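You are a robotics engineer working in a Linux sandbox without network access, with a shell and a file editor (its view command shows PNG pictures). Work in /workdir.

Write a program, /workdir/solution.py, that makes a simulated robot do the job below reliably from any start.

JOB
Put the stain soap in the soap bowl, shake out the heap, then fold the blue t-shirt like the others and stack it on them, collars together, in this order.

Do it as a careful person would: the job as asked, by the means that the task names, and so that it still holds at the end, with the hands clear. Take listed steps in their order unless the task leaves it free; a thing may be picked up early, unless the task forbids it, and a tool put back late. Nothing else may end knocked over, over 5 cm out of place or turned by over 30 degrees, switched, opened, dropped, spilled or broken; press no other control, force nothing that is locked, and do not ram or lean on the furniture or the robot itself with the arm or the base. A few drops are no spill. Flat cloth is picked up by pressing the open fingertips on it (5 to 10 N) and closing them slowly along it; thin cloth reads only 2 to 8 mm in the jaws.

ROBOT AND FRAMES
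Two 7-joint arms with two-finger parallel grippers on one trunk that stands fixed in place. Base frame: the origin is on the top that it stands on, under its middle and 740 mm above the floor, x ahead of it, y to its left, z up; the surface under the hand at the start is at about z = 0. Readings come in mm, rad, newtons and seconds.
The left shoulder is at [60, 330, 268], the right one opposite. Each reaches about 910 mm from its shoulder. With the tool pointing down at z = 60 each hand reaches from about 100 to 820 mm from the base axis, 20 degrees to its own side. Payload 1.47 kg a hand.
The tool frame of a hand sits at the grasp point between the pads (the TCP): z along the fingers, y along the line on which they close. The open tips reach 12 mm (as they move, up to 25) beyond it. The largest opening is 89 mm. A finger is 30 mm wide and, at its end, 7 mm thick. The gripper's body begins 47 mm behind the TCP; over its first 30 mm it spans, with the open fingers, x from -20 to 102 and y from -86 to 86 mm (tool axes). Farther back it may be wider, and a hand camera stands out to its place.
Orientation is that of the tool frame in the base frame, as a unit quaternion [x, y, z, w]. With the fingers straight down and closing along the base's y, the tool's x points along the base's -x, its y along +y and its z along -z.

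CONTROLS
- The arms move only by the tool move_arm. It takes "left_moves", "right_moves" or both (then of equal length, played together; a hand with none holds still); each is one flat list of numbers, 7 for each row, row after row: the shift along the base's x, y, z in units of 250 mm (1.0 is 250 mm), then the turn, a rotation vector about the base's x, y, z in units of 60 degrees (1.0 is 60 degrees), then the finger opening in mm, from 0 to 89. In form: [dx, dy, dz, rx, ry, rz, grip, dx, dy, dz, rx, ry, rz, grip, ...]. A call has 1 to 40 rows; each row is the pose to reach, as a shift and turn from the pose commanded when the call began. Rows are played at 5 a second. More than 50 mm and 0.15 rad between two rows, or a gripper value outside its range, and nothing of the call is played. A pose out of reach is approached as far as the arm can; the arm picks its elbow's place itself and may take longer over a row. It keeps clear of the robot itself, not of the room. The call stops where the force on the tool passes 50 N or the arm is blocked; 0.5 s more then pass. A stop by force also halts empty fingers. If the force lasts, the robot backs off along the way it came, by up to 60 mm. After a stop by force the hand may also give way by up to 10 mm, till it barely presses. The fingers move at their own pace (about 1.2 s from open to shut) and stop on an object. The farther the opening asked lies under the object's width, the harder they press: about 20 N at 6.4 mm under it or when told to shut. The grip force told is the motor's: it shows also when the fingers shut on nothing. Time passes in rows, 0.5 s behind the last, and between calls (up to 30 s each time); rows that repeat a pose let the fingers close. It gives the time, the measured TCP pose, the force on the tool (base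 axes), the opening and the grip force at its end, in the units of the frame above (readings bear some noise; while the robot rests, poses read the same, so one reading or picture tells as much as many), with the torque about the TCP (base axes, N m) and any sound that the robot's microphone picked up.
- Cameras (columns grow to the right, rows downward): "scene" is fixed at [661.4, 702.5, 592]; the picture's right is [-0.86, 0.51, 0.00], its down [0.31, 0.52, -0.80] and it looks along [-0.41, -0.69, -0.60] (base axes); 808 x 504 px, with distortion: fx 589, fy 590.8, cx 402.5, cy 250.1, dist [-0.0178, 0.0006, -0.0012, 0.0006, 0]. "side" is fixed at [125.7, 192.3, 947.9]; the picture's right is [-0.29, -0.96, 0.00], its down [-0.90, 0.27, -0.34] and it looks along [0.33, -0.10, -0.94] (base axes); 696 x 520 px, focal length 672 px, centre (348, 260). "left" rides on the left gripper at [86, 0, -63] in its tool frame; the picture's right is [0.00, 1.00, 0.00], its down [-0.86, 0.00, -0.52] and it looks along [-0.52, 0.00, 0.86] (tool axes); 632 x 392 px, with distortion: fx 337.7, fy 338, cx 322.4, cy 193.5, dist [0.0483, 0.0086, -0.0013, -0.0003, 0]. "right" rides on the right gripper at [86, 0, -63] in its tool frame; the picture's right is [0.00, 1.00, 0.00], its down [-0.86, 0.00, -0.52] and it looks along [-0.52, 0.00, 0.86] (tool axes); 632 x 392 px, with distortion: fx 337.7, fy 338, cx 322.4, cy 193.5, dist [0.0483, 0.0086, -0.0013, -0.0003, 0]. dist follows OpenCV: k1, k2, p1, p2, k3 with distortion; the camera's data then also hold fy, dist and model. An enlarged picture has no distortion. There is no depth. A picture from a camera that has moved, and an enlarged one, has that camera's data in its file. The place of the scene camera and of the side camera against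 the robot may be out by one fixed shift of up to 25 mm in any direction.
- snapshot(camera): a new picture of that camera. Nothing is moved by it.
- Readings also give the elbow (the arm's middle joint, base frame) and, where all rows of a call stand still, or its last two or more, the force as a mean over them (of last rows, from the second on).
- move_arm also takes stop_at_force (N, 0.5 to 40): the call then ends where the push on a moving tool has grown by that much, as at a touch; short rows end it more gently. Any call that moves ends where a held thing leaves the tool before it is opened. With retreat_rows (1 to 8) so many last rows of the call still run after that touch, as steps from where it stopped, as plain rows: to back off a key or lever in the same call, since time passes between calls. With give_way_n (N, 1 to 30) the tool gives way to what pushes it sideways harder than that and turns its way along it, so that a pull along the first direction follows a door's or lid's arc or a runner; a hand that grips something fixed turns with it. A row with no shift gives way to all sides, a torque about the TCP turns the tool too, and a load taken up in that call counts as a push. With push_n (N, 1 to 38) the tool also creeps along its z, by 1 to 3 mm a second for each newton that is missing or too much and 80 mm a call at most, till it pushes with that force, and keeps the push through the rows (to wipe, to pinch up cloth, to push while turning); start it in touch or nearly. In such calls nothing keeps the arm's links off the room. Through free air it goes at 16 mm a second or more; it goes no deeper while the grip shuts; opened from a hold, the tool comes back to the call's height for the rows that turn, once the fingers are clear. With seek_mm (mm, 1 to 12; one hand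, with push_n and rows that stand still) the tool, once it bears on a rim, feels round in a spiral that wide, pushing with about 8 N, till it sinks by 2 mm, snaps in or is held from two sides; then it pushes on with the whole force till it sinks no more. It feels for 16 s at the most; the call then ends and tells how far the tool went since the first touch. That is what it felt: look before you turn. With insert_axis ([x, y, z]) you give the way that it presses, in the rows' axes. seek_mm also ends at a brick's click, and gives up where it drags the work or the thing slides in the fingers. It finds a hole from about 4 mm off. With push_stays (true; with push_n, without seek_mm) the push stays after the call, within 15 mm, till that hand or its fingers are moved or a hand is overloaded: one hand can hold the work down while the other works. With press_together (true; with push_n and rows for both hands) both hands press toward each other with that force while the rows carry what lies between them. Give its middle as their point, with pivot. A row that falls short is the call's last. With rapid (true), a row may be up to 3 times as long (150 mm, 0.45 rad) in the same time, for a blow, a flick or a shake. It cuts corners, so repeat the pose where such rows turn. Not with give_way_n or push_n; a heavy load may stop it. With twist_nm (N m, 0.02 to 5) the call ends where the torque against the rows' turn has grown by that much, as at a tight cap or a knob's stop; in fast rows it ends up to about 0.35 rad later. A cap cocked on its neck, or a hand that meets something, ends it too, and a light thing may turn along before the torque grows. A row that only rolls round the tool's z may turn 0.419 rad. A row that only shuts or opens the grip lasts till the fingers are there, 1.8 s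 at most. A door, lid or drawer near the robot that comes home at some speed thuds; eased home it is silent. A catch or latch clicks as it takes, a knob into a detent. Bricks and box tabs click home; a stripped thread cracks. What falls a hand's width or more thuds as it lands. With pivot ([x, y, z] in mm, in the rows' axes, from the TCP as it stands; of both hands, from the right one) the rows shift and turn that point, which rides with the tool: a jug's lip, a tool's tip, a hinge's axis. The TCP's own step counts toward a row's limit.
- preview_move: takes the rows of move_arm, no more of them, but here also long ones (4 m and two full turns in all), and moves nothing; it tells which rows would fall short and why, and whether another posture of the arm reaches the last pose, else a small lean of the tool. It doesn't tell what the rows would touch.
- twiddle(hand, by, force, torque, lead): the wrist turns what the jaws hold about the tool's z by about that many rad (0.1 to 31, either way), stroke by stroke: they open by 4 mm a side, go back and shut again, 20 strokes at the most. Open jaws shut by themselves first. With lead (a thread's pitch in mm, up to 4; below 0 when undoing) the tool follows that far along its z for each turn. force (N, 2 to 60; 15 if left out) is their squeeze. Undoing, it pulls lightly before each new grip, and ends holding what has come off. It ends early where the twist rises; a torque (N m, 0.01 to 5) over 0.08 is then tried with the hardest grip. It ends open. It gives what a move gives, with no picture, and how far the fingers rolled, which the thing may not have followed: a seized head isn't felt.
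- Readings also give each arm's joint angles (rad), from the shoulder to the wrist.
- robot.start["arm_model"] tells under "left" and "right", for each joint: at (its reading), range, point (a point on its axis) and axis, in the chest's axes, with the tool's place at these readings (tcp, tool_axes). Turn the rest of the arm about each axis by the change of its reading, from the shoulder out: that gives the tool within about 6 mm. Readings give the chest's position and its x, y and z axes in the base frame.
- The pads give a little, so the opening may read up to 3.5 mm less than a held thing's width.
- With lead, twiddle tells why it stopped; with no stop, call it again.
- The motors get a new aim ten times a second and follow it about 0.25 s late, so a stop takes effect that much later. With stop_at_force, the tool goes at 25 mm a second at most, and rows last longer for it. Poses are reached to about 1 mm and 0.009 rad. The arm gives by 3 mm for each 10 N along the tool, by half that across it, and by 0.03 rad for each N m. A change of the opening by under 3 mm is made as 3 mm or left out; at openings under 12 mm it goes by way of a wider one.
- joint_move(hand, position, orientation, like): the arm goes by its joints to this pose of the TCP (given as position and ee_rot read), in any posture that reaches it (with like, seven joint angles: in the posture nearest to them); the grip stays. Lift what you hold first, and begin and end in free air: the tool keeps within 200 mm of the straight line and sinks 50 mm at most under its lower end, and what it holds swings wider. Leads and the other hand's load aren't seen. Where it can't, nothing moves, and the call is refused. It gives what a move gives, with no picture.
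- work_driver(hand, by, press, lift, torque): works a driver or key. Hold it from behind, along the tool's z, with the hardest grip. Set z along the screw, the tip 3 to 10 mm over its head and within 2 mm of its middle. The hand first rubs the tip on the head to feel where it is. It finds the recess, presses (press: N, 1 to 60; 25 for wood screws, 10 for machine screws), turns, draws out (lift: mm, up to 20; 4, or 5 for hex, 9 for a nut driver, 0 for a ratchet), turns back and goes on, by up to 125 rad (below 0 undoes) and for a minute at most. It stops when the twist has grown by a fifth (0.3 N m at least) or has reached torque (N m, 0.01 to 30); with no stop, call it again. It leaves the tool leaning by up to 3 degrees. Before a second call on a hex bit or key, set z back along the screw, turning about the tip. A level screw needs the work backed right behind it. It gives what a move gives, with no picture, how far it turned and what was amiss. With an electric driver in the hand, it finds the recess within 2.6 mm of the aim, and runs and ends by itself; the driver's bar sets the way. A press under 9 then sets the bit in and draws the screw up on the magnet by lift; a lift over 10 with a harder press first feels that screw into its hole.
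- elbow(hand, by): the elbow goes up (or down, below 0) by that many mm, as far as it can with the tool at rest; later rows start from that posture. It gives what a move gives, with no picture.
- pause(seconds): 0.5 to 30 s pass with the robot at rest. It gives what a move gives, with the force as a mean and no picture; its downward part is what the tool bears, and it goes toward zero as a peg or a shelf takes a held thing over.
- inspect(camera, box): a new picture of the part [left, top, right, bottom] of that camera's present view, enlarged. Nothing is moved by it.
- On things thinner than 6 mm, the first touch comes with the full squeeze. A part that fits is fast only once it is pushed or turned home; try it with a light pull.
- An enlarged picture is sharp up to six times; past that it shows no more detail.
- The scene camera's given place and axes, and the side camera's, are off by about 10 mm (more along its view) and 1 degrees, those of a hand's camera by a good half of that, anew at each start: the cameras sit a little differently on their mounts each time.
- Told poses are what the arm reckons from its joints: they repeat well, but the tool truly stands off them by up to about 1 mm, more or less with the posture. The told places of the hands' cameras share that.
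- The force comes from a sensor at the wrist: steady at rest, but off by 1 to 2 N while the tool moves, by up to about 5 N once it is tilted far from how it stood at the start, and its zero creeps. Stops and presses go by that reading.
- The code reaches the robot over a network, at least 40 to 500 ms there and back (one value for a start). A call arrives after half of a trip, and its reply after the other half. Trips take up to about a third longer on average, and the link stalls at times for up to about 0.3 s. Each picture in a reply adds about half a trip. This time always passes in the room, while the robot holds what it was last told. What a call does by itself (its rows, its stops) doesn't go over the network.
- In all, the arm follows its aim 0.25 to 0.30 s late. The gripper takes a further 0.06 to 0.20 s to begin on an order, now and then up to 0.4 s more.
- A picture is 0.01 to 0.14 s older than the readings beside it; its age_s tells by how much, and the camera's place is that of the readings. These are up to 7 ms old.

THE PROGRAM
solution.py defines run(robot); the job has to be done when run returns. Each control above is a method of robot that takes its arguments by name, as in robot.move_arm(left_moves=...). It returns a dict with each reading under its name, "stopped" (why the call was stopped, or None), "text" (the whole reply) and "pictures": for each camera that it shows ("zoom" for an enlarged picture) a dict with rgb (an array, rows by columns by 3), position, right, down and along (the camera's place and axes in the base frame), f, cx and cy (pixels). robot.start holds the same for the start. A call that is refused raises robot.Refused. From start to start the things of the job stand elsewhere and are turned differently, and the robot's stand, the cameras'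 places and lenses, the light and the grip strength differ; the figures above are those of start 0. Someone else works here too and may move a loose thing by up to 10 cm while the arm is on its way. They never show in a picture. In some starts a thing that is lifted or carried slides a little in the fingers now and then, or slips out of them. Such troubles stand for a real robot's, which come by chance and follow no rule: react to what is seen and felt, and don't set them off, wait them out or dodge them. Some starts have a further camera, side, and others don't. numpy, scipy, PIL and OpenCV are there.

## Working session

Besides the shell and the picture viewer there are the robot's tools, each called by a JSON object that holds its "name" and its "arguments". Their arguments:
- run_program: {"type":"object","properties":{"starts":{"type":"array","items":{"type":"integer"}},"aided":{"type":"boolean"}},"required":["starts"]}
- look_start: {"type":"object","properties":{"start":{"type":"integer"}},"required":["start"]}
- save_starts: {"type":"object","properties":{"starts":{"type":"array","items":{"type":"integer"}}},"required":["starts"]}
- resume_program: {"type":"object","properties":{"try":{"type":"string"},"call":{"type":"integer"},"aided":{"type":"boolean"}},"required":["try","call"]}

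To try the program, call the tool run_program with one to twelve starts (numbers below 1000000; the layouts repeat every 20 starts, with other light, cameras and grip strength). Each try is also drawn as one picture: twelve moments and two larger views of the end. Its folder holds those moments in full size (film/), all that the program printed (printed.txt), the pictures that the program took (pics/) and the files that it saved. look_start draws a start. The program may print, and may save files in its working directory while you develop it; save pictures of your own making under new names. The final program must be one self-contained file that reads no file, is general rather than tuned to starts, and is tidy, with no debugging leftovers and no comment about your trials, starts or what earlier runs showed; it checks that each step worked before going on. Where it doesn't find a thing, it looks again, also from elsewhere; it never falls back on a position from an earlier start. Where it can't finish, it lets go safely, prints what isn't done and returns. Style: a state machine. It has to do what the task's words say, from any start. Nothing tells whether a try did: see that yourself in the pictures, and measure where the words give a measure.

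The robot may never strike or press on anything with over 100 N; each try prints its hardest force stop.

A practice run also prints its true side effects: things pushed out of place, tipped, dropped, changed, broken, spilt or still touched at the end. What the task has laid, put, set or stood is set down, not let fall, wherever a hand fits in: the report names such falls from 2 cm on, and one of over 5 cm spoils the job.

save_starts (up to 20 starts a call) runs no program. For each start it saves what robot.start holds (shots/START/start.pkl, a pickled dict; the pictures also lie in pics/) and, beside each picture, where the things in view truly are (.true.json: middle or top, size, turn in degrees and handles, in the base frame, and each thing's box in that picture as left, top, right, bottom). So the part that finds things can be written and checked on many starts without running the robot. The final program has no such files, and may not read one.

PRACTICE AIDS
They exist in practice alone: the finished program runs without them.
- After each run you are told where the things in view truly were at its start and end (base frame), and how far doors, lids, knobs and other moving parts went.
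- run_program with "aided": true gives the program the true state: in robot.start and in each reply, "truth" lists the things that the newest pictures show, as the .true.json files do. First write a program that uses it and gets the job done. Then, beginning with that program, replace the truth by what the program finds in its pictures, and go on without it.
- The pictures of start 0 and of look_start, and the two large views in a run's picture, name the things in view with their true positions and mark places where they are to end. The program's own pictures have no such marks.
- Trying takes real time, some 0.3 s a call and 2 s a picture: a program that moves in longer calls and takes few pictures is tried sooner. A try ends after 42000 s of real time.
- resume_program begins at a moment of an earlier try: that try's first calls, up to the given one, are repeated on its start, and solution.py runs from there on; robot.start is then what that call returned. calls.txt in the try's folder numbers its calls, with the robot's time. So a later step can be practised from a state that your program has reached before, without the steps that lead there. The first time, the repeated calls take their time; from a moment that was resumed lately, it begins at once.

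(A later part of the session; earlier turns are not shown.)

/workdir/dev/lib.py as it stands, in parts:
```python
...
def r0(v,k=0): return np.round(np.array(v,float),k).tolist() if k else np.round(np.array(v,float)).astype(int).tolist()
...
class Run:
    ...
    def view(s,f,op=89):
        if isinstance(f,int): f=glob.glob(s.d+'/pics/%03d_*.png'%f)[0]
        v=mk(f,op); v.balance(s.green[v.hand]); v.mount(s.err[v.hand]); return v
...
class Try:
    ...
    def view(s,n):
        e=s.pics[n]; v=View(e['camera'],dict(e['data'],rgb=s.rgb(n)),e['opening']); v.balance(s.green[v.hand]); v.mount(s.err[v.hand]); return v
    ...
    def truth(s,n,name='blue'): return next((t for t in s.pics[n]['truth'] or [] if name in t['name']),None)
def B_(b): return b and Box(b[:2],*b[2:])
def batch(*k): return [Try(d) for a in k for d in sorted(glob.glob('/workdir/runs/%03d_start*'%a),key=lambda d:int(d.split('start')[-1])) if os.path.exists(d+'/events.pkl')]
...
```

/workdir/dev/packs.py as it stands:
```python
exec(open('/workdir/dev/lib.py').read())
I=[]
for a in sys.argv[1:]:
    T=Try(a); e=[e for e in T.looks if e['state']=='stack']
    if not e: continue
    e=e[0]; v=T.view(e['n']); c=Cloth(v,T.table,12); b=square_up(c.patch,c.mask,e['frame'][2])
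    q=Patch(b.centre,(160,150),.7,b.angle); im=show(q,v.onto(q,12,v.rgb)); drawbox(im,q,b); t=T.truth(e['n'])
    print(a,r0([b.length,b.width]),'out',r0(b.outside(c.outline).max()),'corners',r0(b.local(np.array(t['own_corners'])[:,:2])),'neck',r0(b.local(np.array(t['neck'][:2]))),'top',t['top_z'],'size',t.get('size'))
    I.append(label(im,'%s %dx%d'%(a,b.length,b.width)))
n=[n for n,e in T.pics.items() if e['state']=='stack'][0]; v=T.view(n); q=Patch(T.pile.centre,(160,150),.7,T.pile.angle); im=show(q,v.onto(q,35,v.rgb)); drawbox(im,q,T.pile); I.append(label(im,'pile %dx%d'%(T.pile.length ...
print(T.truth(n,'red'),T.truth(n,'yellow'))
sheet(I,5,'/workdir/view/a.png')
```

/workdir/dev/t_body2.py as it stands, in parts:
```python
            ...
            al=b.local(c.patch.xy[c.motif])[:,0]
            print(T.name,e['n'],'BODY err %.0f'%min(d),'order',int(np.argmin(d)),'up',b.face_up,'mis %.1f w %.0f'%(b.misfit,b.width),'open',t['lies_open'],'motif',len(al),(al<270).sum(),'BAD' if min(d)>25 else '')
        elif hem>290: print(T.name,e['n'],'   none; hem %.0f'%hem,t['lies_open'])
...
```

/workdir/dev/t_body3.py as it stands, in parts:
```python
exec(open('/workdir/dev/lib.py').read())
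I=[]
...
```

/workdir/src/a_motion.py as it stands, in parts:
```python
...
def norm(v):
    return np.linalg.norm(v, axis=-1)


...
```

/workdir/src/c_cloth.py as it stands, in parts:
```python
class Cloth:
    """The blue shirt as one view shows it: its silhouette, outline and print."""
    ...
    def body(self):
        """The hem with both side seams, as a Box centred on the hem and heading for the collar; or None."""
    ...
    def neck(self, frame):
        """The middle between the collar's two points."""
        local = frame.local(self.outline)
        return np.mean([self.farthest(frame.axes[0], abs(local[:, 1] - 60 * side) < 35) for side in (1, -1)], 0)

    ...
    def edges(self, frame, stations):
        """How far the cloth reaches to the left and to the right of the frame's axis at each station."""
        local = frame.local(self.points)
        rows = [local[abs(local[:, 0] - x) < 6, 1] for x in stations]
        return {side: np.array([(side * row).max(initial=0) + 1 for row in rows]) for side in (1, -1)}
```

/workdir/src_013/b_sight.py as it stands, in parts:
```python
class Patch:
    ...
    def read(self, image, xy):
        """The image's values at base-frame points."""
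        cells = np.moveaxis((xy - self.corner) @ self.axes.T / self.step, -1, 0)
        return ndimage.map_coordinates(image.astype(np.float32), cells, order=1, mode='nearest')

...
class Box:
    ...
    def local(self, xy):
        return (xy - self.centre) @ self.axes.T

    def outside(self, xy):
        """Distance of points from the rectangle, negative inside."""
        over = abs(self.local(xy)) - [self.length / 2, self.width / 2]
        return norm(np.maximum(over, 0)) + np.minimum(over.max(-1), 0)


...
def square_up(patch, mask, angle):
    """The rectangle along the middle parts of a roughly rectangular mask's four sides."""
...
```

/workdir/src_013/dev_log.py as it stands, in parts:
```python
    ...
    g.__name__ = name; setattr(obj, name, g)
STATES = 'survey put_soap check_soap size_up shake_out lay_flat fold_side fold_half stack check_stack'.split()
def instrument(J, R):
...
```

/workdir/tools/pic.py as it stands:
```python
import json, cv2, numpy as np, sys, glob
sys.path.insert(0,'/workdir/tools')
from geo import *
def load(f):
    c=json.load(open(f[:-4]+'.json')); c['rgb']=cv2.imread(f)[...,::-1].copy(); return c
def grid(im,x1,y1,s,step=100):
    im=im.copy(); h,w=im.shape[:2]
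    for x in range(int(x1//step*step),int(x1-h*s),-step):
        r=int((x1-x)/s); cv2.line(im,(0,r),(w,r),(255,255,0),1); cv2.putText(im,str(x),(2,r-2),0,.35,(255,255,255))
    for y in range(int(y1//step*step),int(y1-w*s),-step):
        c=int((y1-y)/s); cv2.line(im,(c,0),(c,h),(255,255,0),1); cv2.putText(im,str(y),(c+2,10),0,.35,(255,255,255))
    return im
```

View /workdir/view/a.png

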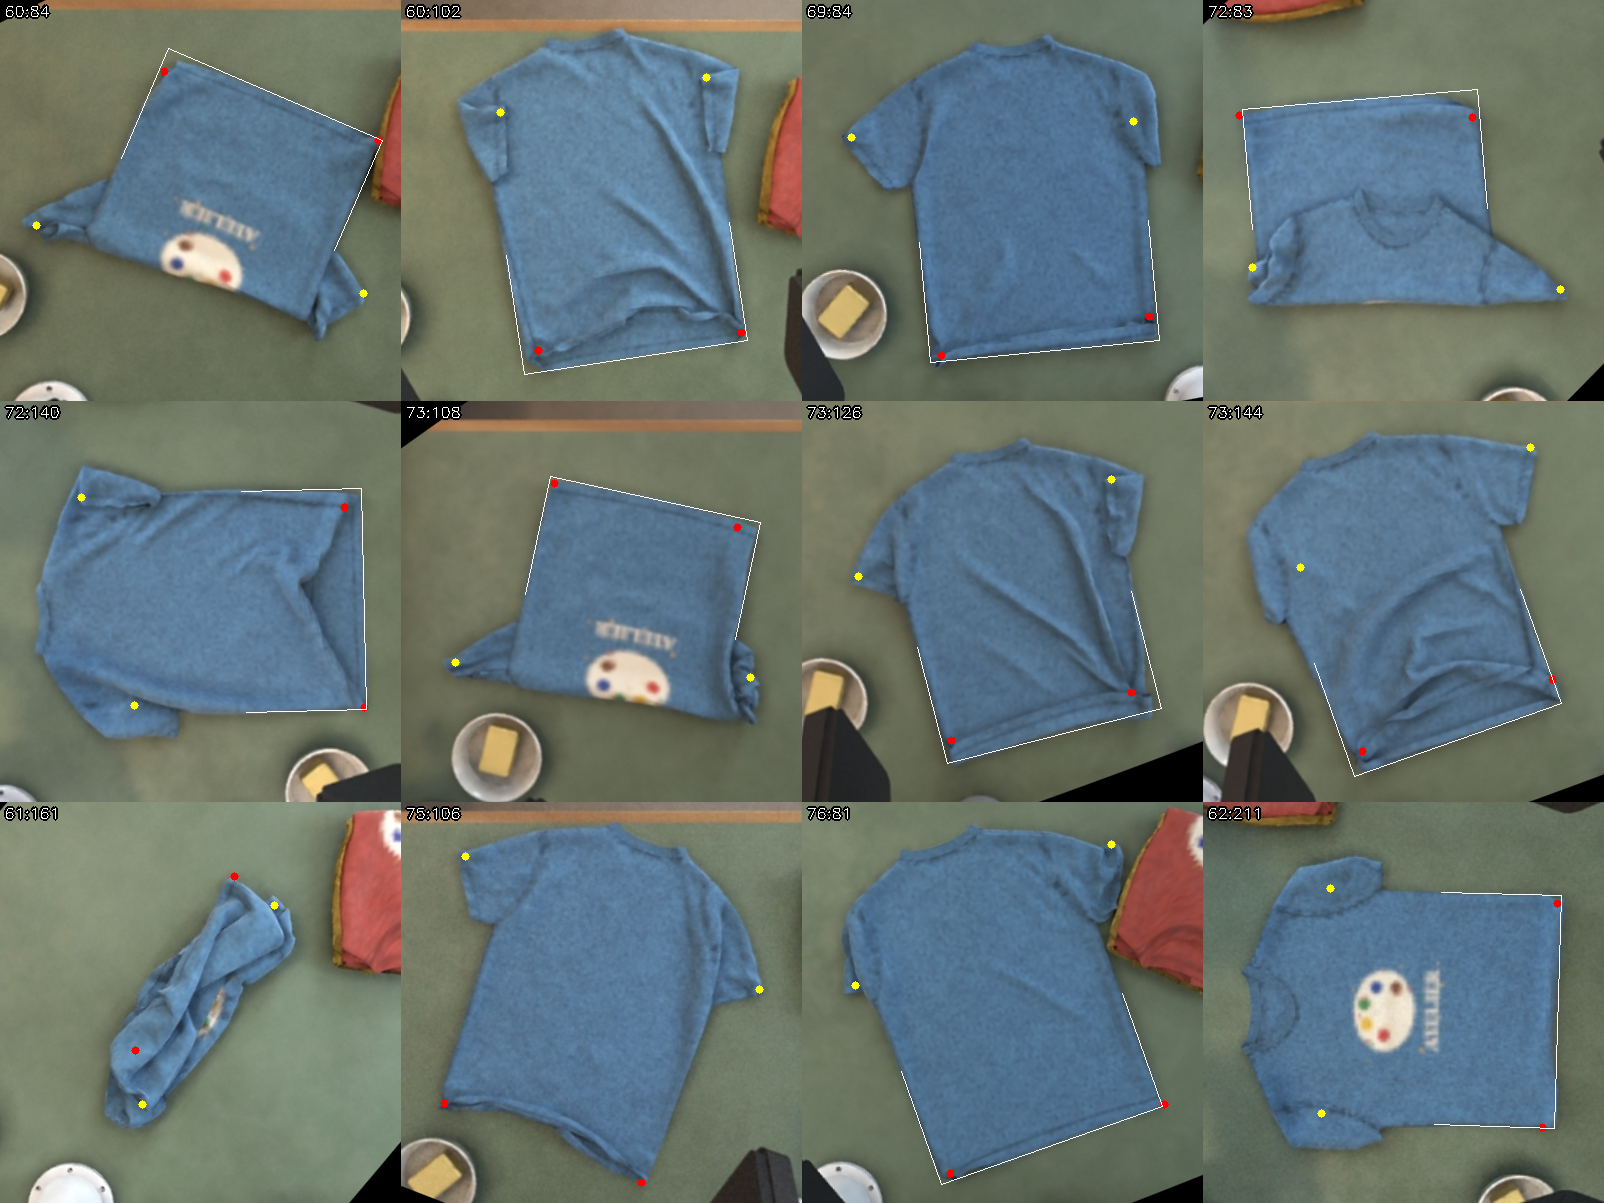

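```bash
cd /workdir && python dev/packs.py 60 runs/011_start63 64 67 69 75 76 78 2>&1 | cut -c1-900; cat runs/013_start63/printed.txt | head -40
```

```text
60 [234, 168] out 13 corners [[-126, -55], [-121, 19], [5, -3], [64, -59]] neck [-93, 7] top 50.0 size None
runs/011_start63 [237, 225] out 4 corners [[-117, -44], [-101, -6], [26, 38], [52, -37]] neck [-108, 3] top 42.0 size None
64 [134, 273] out 72 corners [[-131, 76], [-91, 145], [26, -121], [-63, -118]] neck [33, -160] top 61.0 size None
67 [236, 249] out 10 corners [[-111, -41], [-114, 42], [36, 115], [29, -98]] neck [-104, 2] top 42.0 size None
69 [224, 204] out 15 corners [[-75, -3], [-108, 45], [3, -26], [26, -79]] neck [-63, 0] top 53.0 size None
75 [234, 226] out 5 corners [[-119, -49], [-121, 40], [52, 91], [26, -64]] neck [-111, 10] top 35.0 size None
76 [236, 225] out 6 corners [[-108, -30], [-116, 58], [56, 67], [33, -28]] neck [-94, 7] top 43.0 size None
78 [236, 222] out 4 corners [[-104, -32], [-94, 41], [-6, 40], [-10, -46]] neck [-112, 7] top 41.0 size None
{'name': 'folded red t-shirt', 'centre': [448.0, -241.0, 31.0], 'size': [215.0, 244.0, 21.0], 'yaw': 119.0, 'tilt': 0, 'foot_top_z': [21.0, 41.0]} {'name': 'folded yellow t-shirt', 'centre': [440.0, -241.0, 10.0], 'size': [215.0, 244.0, 21.0], 'yaw': 118.0, 'tilt': 0, 'foot_top_z': [-2.0, 22.0]}
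58.498007362264495 {'left': (24, -90, 11.8, 0, 180), 'right': (24, 90, 7.8, 0, 0)}
```

View /workdir/view/a.png

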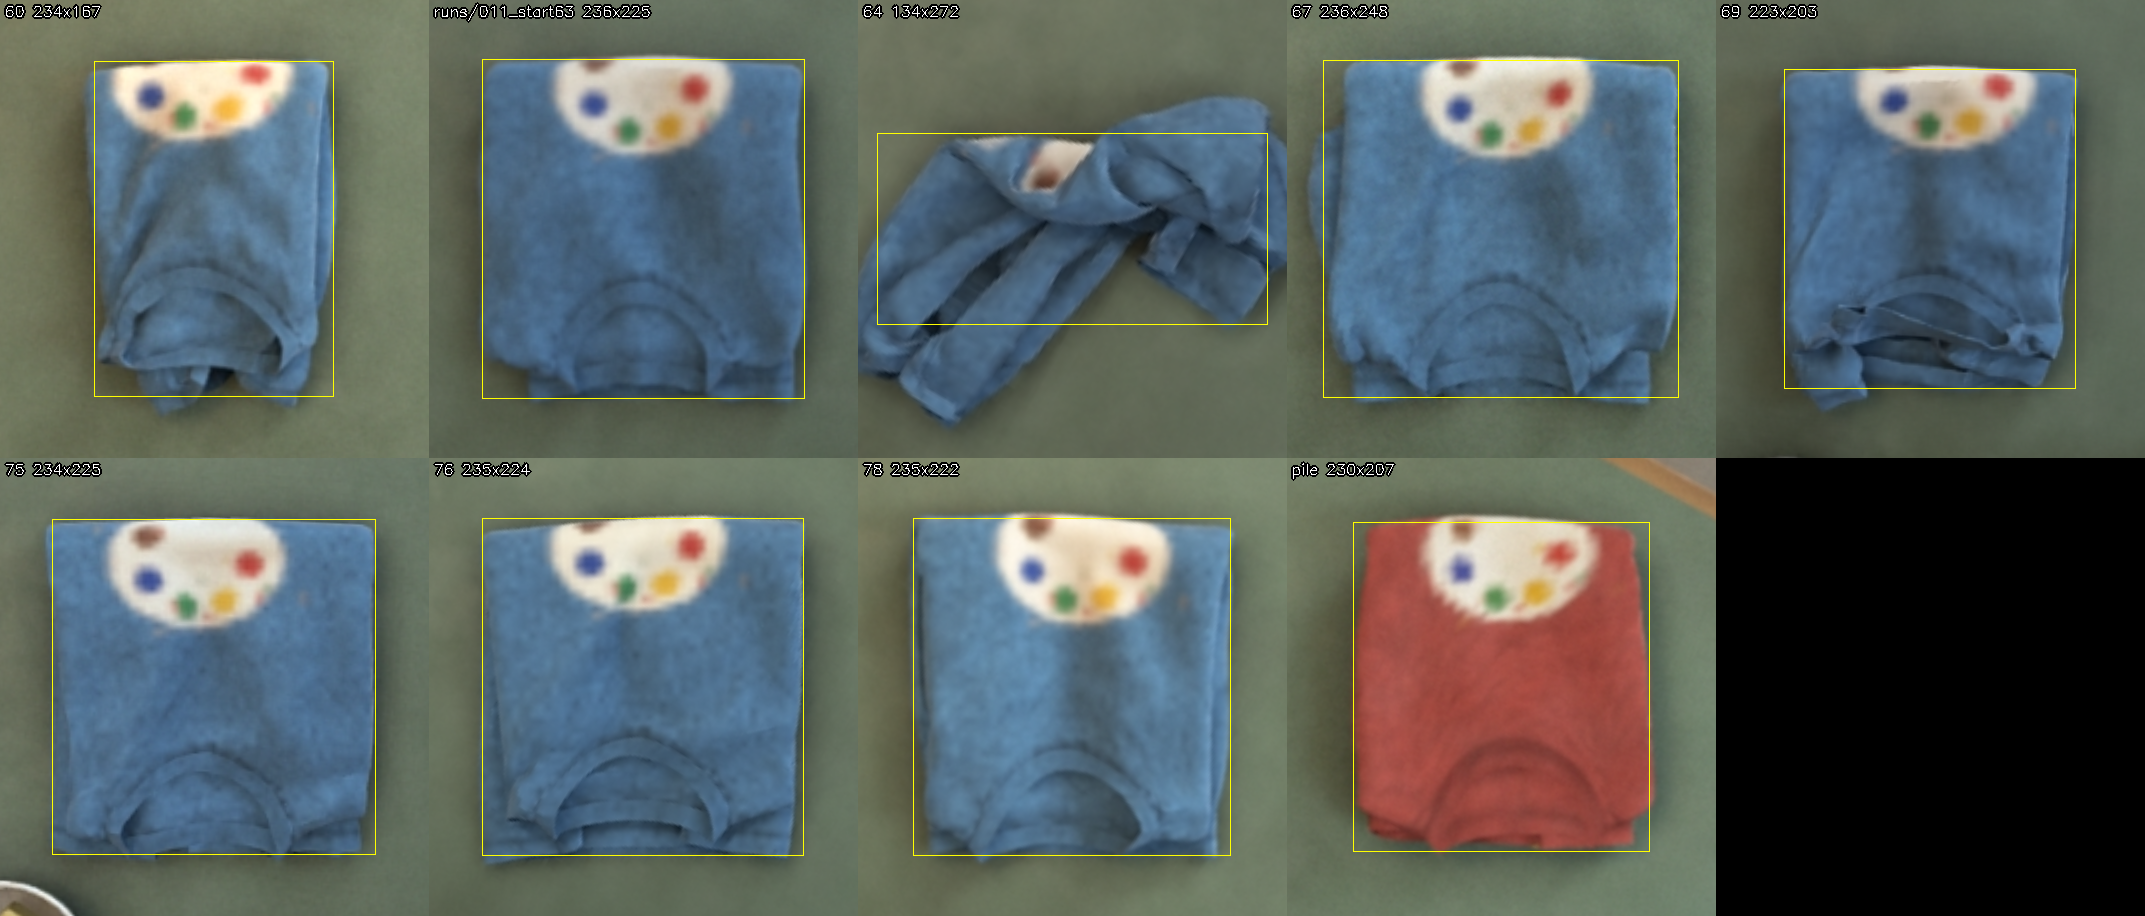

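```bash
cd /workdir && cat > dev/t_checks.py <<'E'
exec(open('/workdir/dev/lib.py').read())
for T in batch(*map(int,sys.argv[1:])):
    for e in T.looks:
        try: c=Cloth(T.view(e['n']),T.table,e['z'])
        except Trouble: continue
        t=T.truth(e['n'])
        if e['state']=='size_up':
            b=c.body()
            if b and not b.face_up and norm(c.neck(b)-b.centre)>400:
                E=c.edges(b,(60,140,220)); print(T.name,e['n'],'flat neck',r0(b.local(c.neck(b))),'w',r0(E[1]+E[-1]),'open',t and t['lies_open'])
        elif e['state'] in('fold_side','check_sides'):
            f=B_(e['frame']); s=square_up(c.patch,c.mask,f.angle)
            if s.width<270: E=c.edges(f,np.linspace(25,f.length-60,6)); print(T.name,e['n'],'   strip',r0([s.length,s.width,s.outside(c.outline).max()]),'off',r0(f.local(s.centre)),r0(s.angle-f.angle),'L',r0(E[1]),'R',r0(E[-1]))
        elif e['state'] in('stack','check_packet'):
            s=square_up(c.patch,c.mask,e['frame'][2]); m=s.local(c.patch.xy[c.motif])
            print(T.name,e['n'],'      packet',r0([s.length,s.width,s.outside(c.outline).max()]),'fill %.3f'%(c.area/s.length/s.width),'motif',len(m),r0(m.mean(0)) if len(m) else '', 'minalong',r0(np.percentile(m[:,0],1)) if len(m) else '')
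E
python dev/t_checks.py 11; python - <<'E'
exec(open('/workdir/dev/lib.py').read())
for T in batch(9,10,11):
    H={}
    for n,e in sorted(T.pics.items()):
        for t in e['truth'] or []:
            c=np.array(t['centre'][:2]); 
            if t['name'] in H and norm(H[t['name']]-c)>12 and (n<45 or 'blue' not in t['name']) and not('soap'==t['name'][-4:] and n>22): print(T.name,n,e['state'],t['name'],r0(c-H[t['name']]))
            H[t['name']]=c
E
```

```text
60 102 flat neck [490, 5] w [335, 343, 345] open 0.91
60 118    strip [451, 270, 38] off [239, -44] -13 L [42, 79, 87, 90, 90, 84] R [170, 170, 170, 170, 203, 176]
60 134    strip [456, 166, 19] off [240, 18] 0 L [68, 101, 102, 102, 102, 96] R [36, 62, 69, 68, 64, 61]
60 154       packet [234, 168, 13] fill 0.956 motif 4082 [95, 10] minalong 64
63 82 flat neck [492, 4] w [351, 352, 354] open 0.98
63 114    strip [479, 207, 11] off [234, -1] -1 L [90, 97, 101, 104, 107, 103] R [91, 102, 108, 108, 109, 107]
63 132       packet [237, 225, 4] fill 0.979 motif 5166 [92, 4] minalong 54
64 147 flat neck [492, 0] w [355, 358, 357] open 0.97
64 163    strip [453, 249, 42] off [234, -52] -9 L [38, 59, 70, 73, 77, 75] R [186, 176, 169, 166, 194, 165]
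64 179    strip [244, 174, 125] off [259, 1] 32 L [84, 94, 84, 72, 71, 69] R [29, 55, 71, 79, 82, 88]
64 202       packet [134, 273, 72] fill 1.227 motif 638 [53, 13] minalong 40
67 82 flat neck [489, -4] w [348, 350, 354] open 0.96
67 114    strip [481, 220, 8] off [238, 0] 1 L [98, 106, 110, 112, 114, 115] R [109, 111, 112, 109, 109, 108]
67 132       packet [236, 249, 10] fill 0.969 motif 5046 [92, -1] minalong 53
69 84 flat neck [471, 5] w [343, 349, 353] open 0.91
69 116    strip [454, 201, 10] off [228, 10] 0 L [109, 113, 113, 107, 109, 108] R [70, 87, 92, 93, 93, 91]
69 134       packet [224, 204, 15] fill 0.986 motif 4142 [91, -9] minalong 58
72 140 flat neck [493, 17] w [331, 335, 338] open 0.88
72 172    strip [488, 218, 9] off [240, -4] 0 L [93, 104, 106, 108, 113, 113] R [110, 113, 114, 114, 114, 112]
72 192       packet [246, 240, 7] fill 0.964 motif 4430 [101, -19] minalong 67
73 126 flat neck [445, -13] w [324, 337, 342] open 0.81
73 144 flat neck [474, 21] w [328, 338, 347] open 0.89
73 176    strip [397, 177, 69] off [236, 23] -26 L [67, 94, 98, 119, 146, 89] R [44, 61, 65, 64, 60, 56]
75 125 flat neck [458, -7] w [351, 346, 353] open 0.91
75 143 flat neck [491, -7] w [355, 356, 357] open 0.96
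75 175    strip [482, 223, 11] off [238, -3] 0 L [98, 107, 110, 111, 109, 105] R [111, 115, 116, 116, 115, 114]
75 195       packet [234, 226, 5] fill 0.996 motif 6426 [85, 14] minalong 44
76 81 flat neck [491, 7] w [355, 353, 354] open 0.95
76 113    strip [479, 219, 12] off [240, -4] 0 L [106, 106, 109, 108, 105, 100] R [107, 110, 116, 116, 115, 113]
76 133       packet [236, 225, 6] fill 0.984 motif 5223 [90, 5] minalong 55
78 81 flat neck [493, 0] w [343, 344, 348] open 0.93
78 113    strip [485, 210, 8] off [238, -1] 0 L [92, 101, 105, 107, 107, 105] R [101, 108, 109, 107, 104, 104]
78 133       packet [236, 222, 4] fill 0.974 motif 5583 [89, -4] minalong 48Traceback (most recent call last):
  File "<stdin>", line 6, in <module>
KeyError: 'centre'
```

```bash
cd /workdir && python - <<'E'
exec(open('/workdir/dev/lib.py').read())
for T in batch(9,10,11):
    H={}
    for n,e in sorted(T.pics.items()):
        for t in e['truth'] or []:
            if 'centre' not in t: continue
            c=np.array(t['centre'][:2]); 
            if t['name'] in H and norm(H[t['name']]-c)>12 and (n<45 or 'blue' not in t['name']) and not('soap'==t['name'][-4:] and norm(c-T.bowl)<200): print(T.name,n,e['state'],t['name'],r0(c-H[t['name']]))
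            H[t['name']]=c
E
grep -h -i "someone\|moved by\|slip" runs/0*/printed.txt | sort | uniq -c | head; grep -n "FLAP\|^HALF" src_013/d_hands.py
```

```text
47 37 check_soap stain soap [-13, 2]
54 27 put_soap stain soap [48, 31]
57 37 check_soap stain soap [-165, 191]
60 161 stack folded red t-shirt [0, -70]
63 138 stack folded yellow t-shirt [6, -57]
63 138 stack folded red t-shirt [12, -143]
64 107 size_up soap bowl [109, -23]
64 129 size_up soap bowl [-41, 4]
67 138 stack folded red t-shirt [63, -112]
67 138 stack folded yellow t-shirt [54, -87]
69 140 stack folded red t-shirt [10, -17]
72 199 stack folded red t-shirt [36, 6]
75 202 stack folded red t-shirt [4, -12]
76 140 stack folded red t-shirt [15, -22]
78 140 stack folded red t-shirt [13, -23]
27:FLAP_HEM = Style(45, land=12, loss=15)
28:FLAP_SLEEVE = Style(45, thick=5, land=20, loss=32)
29:HALF = Style(45, slant=45, thick=10, land=24, loss=15)
```

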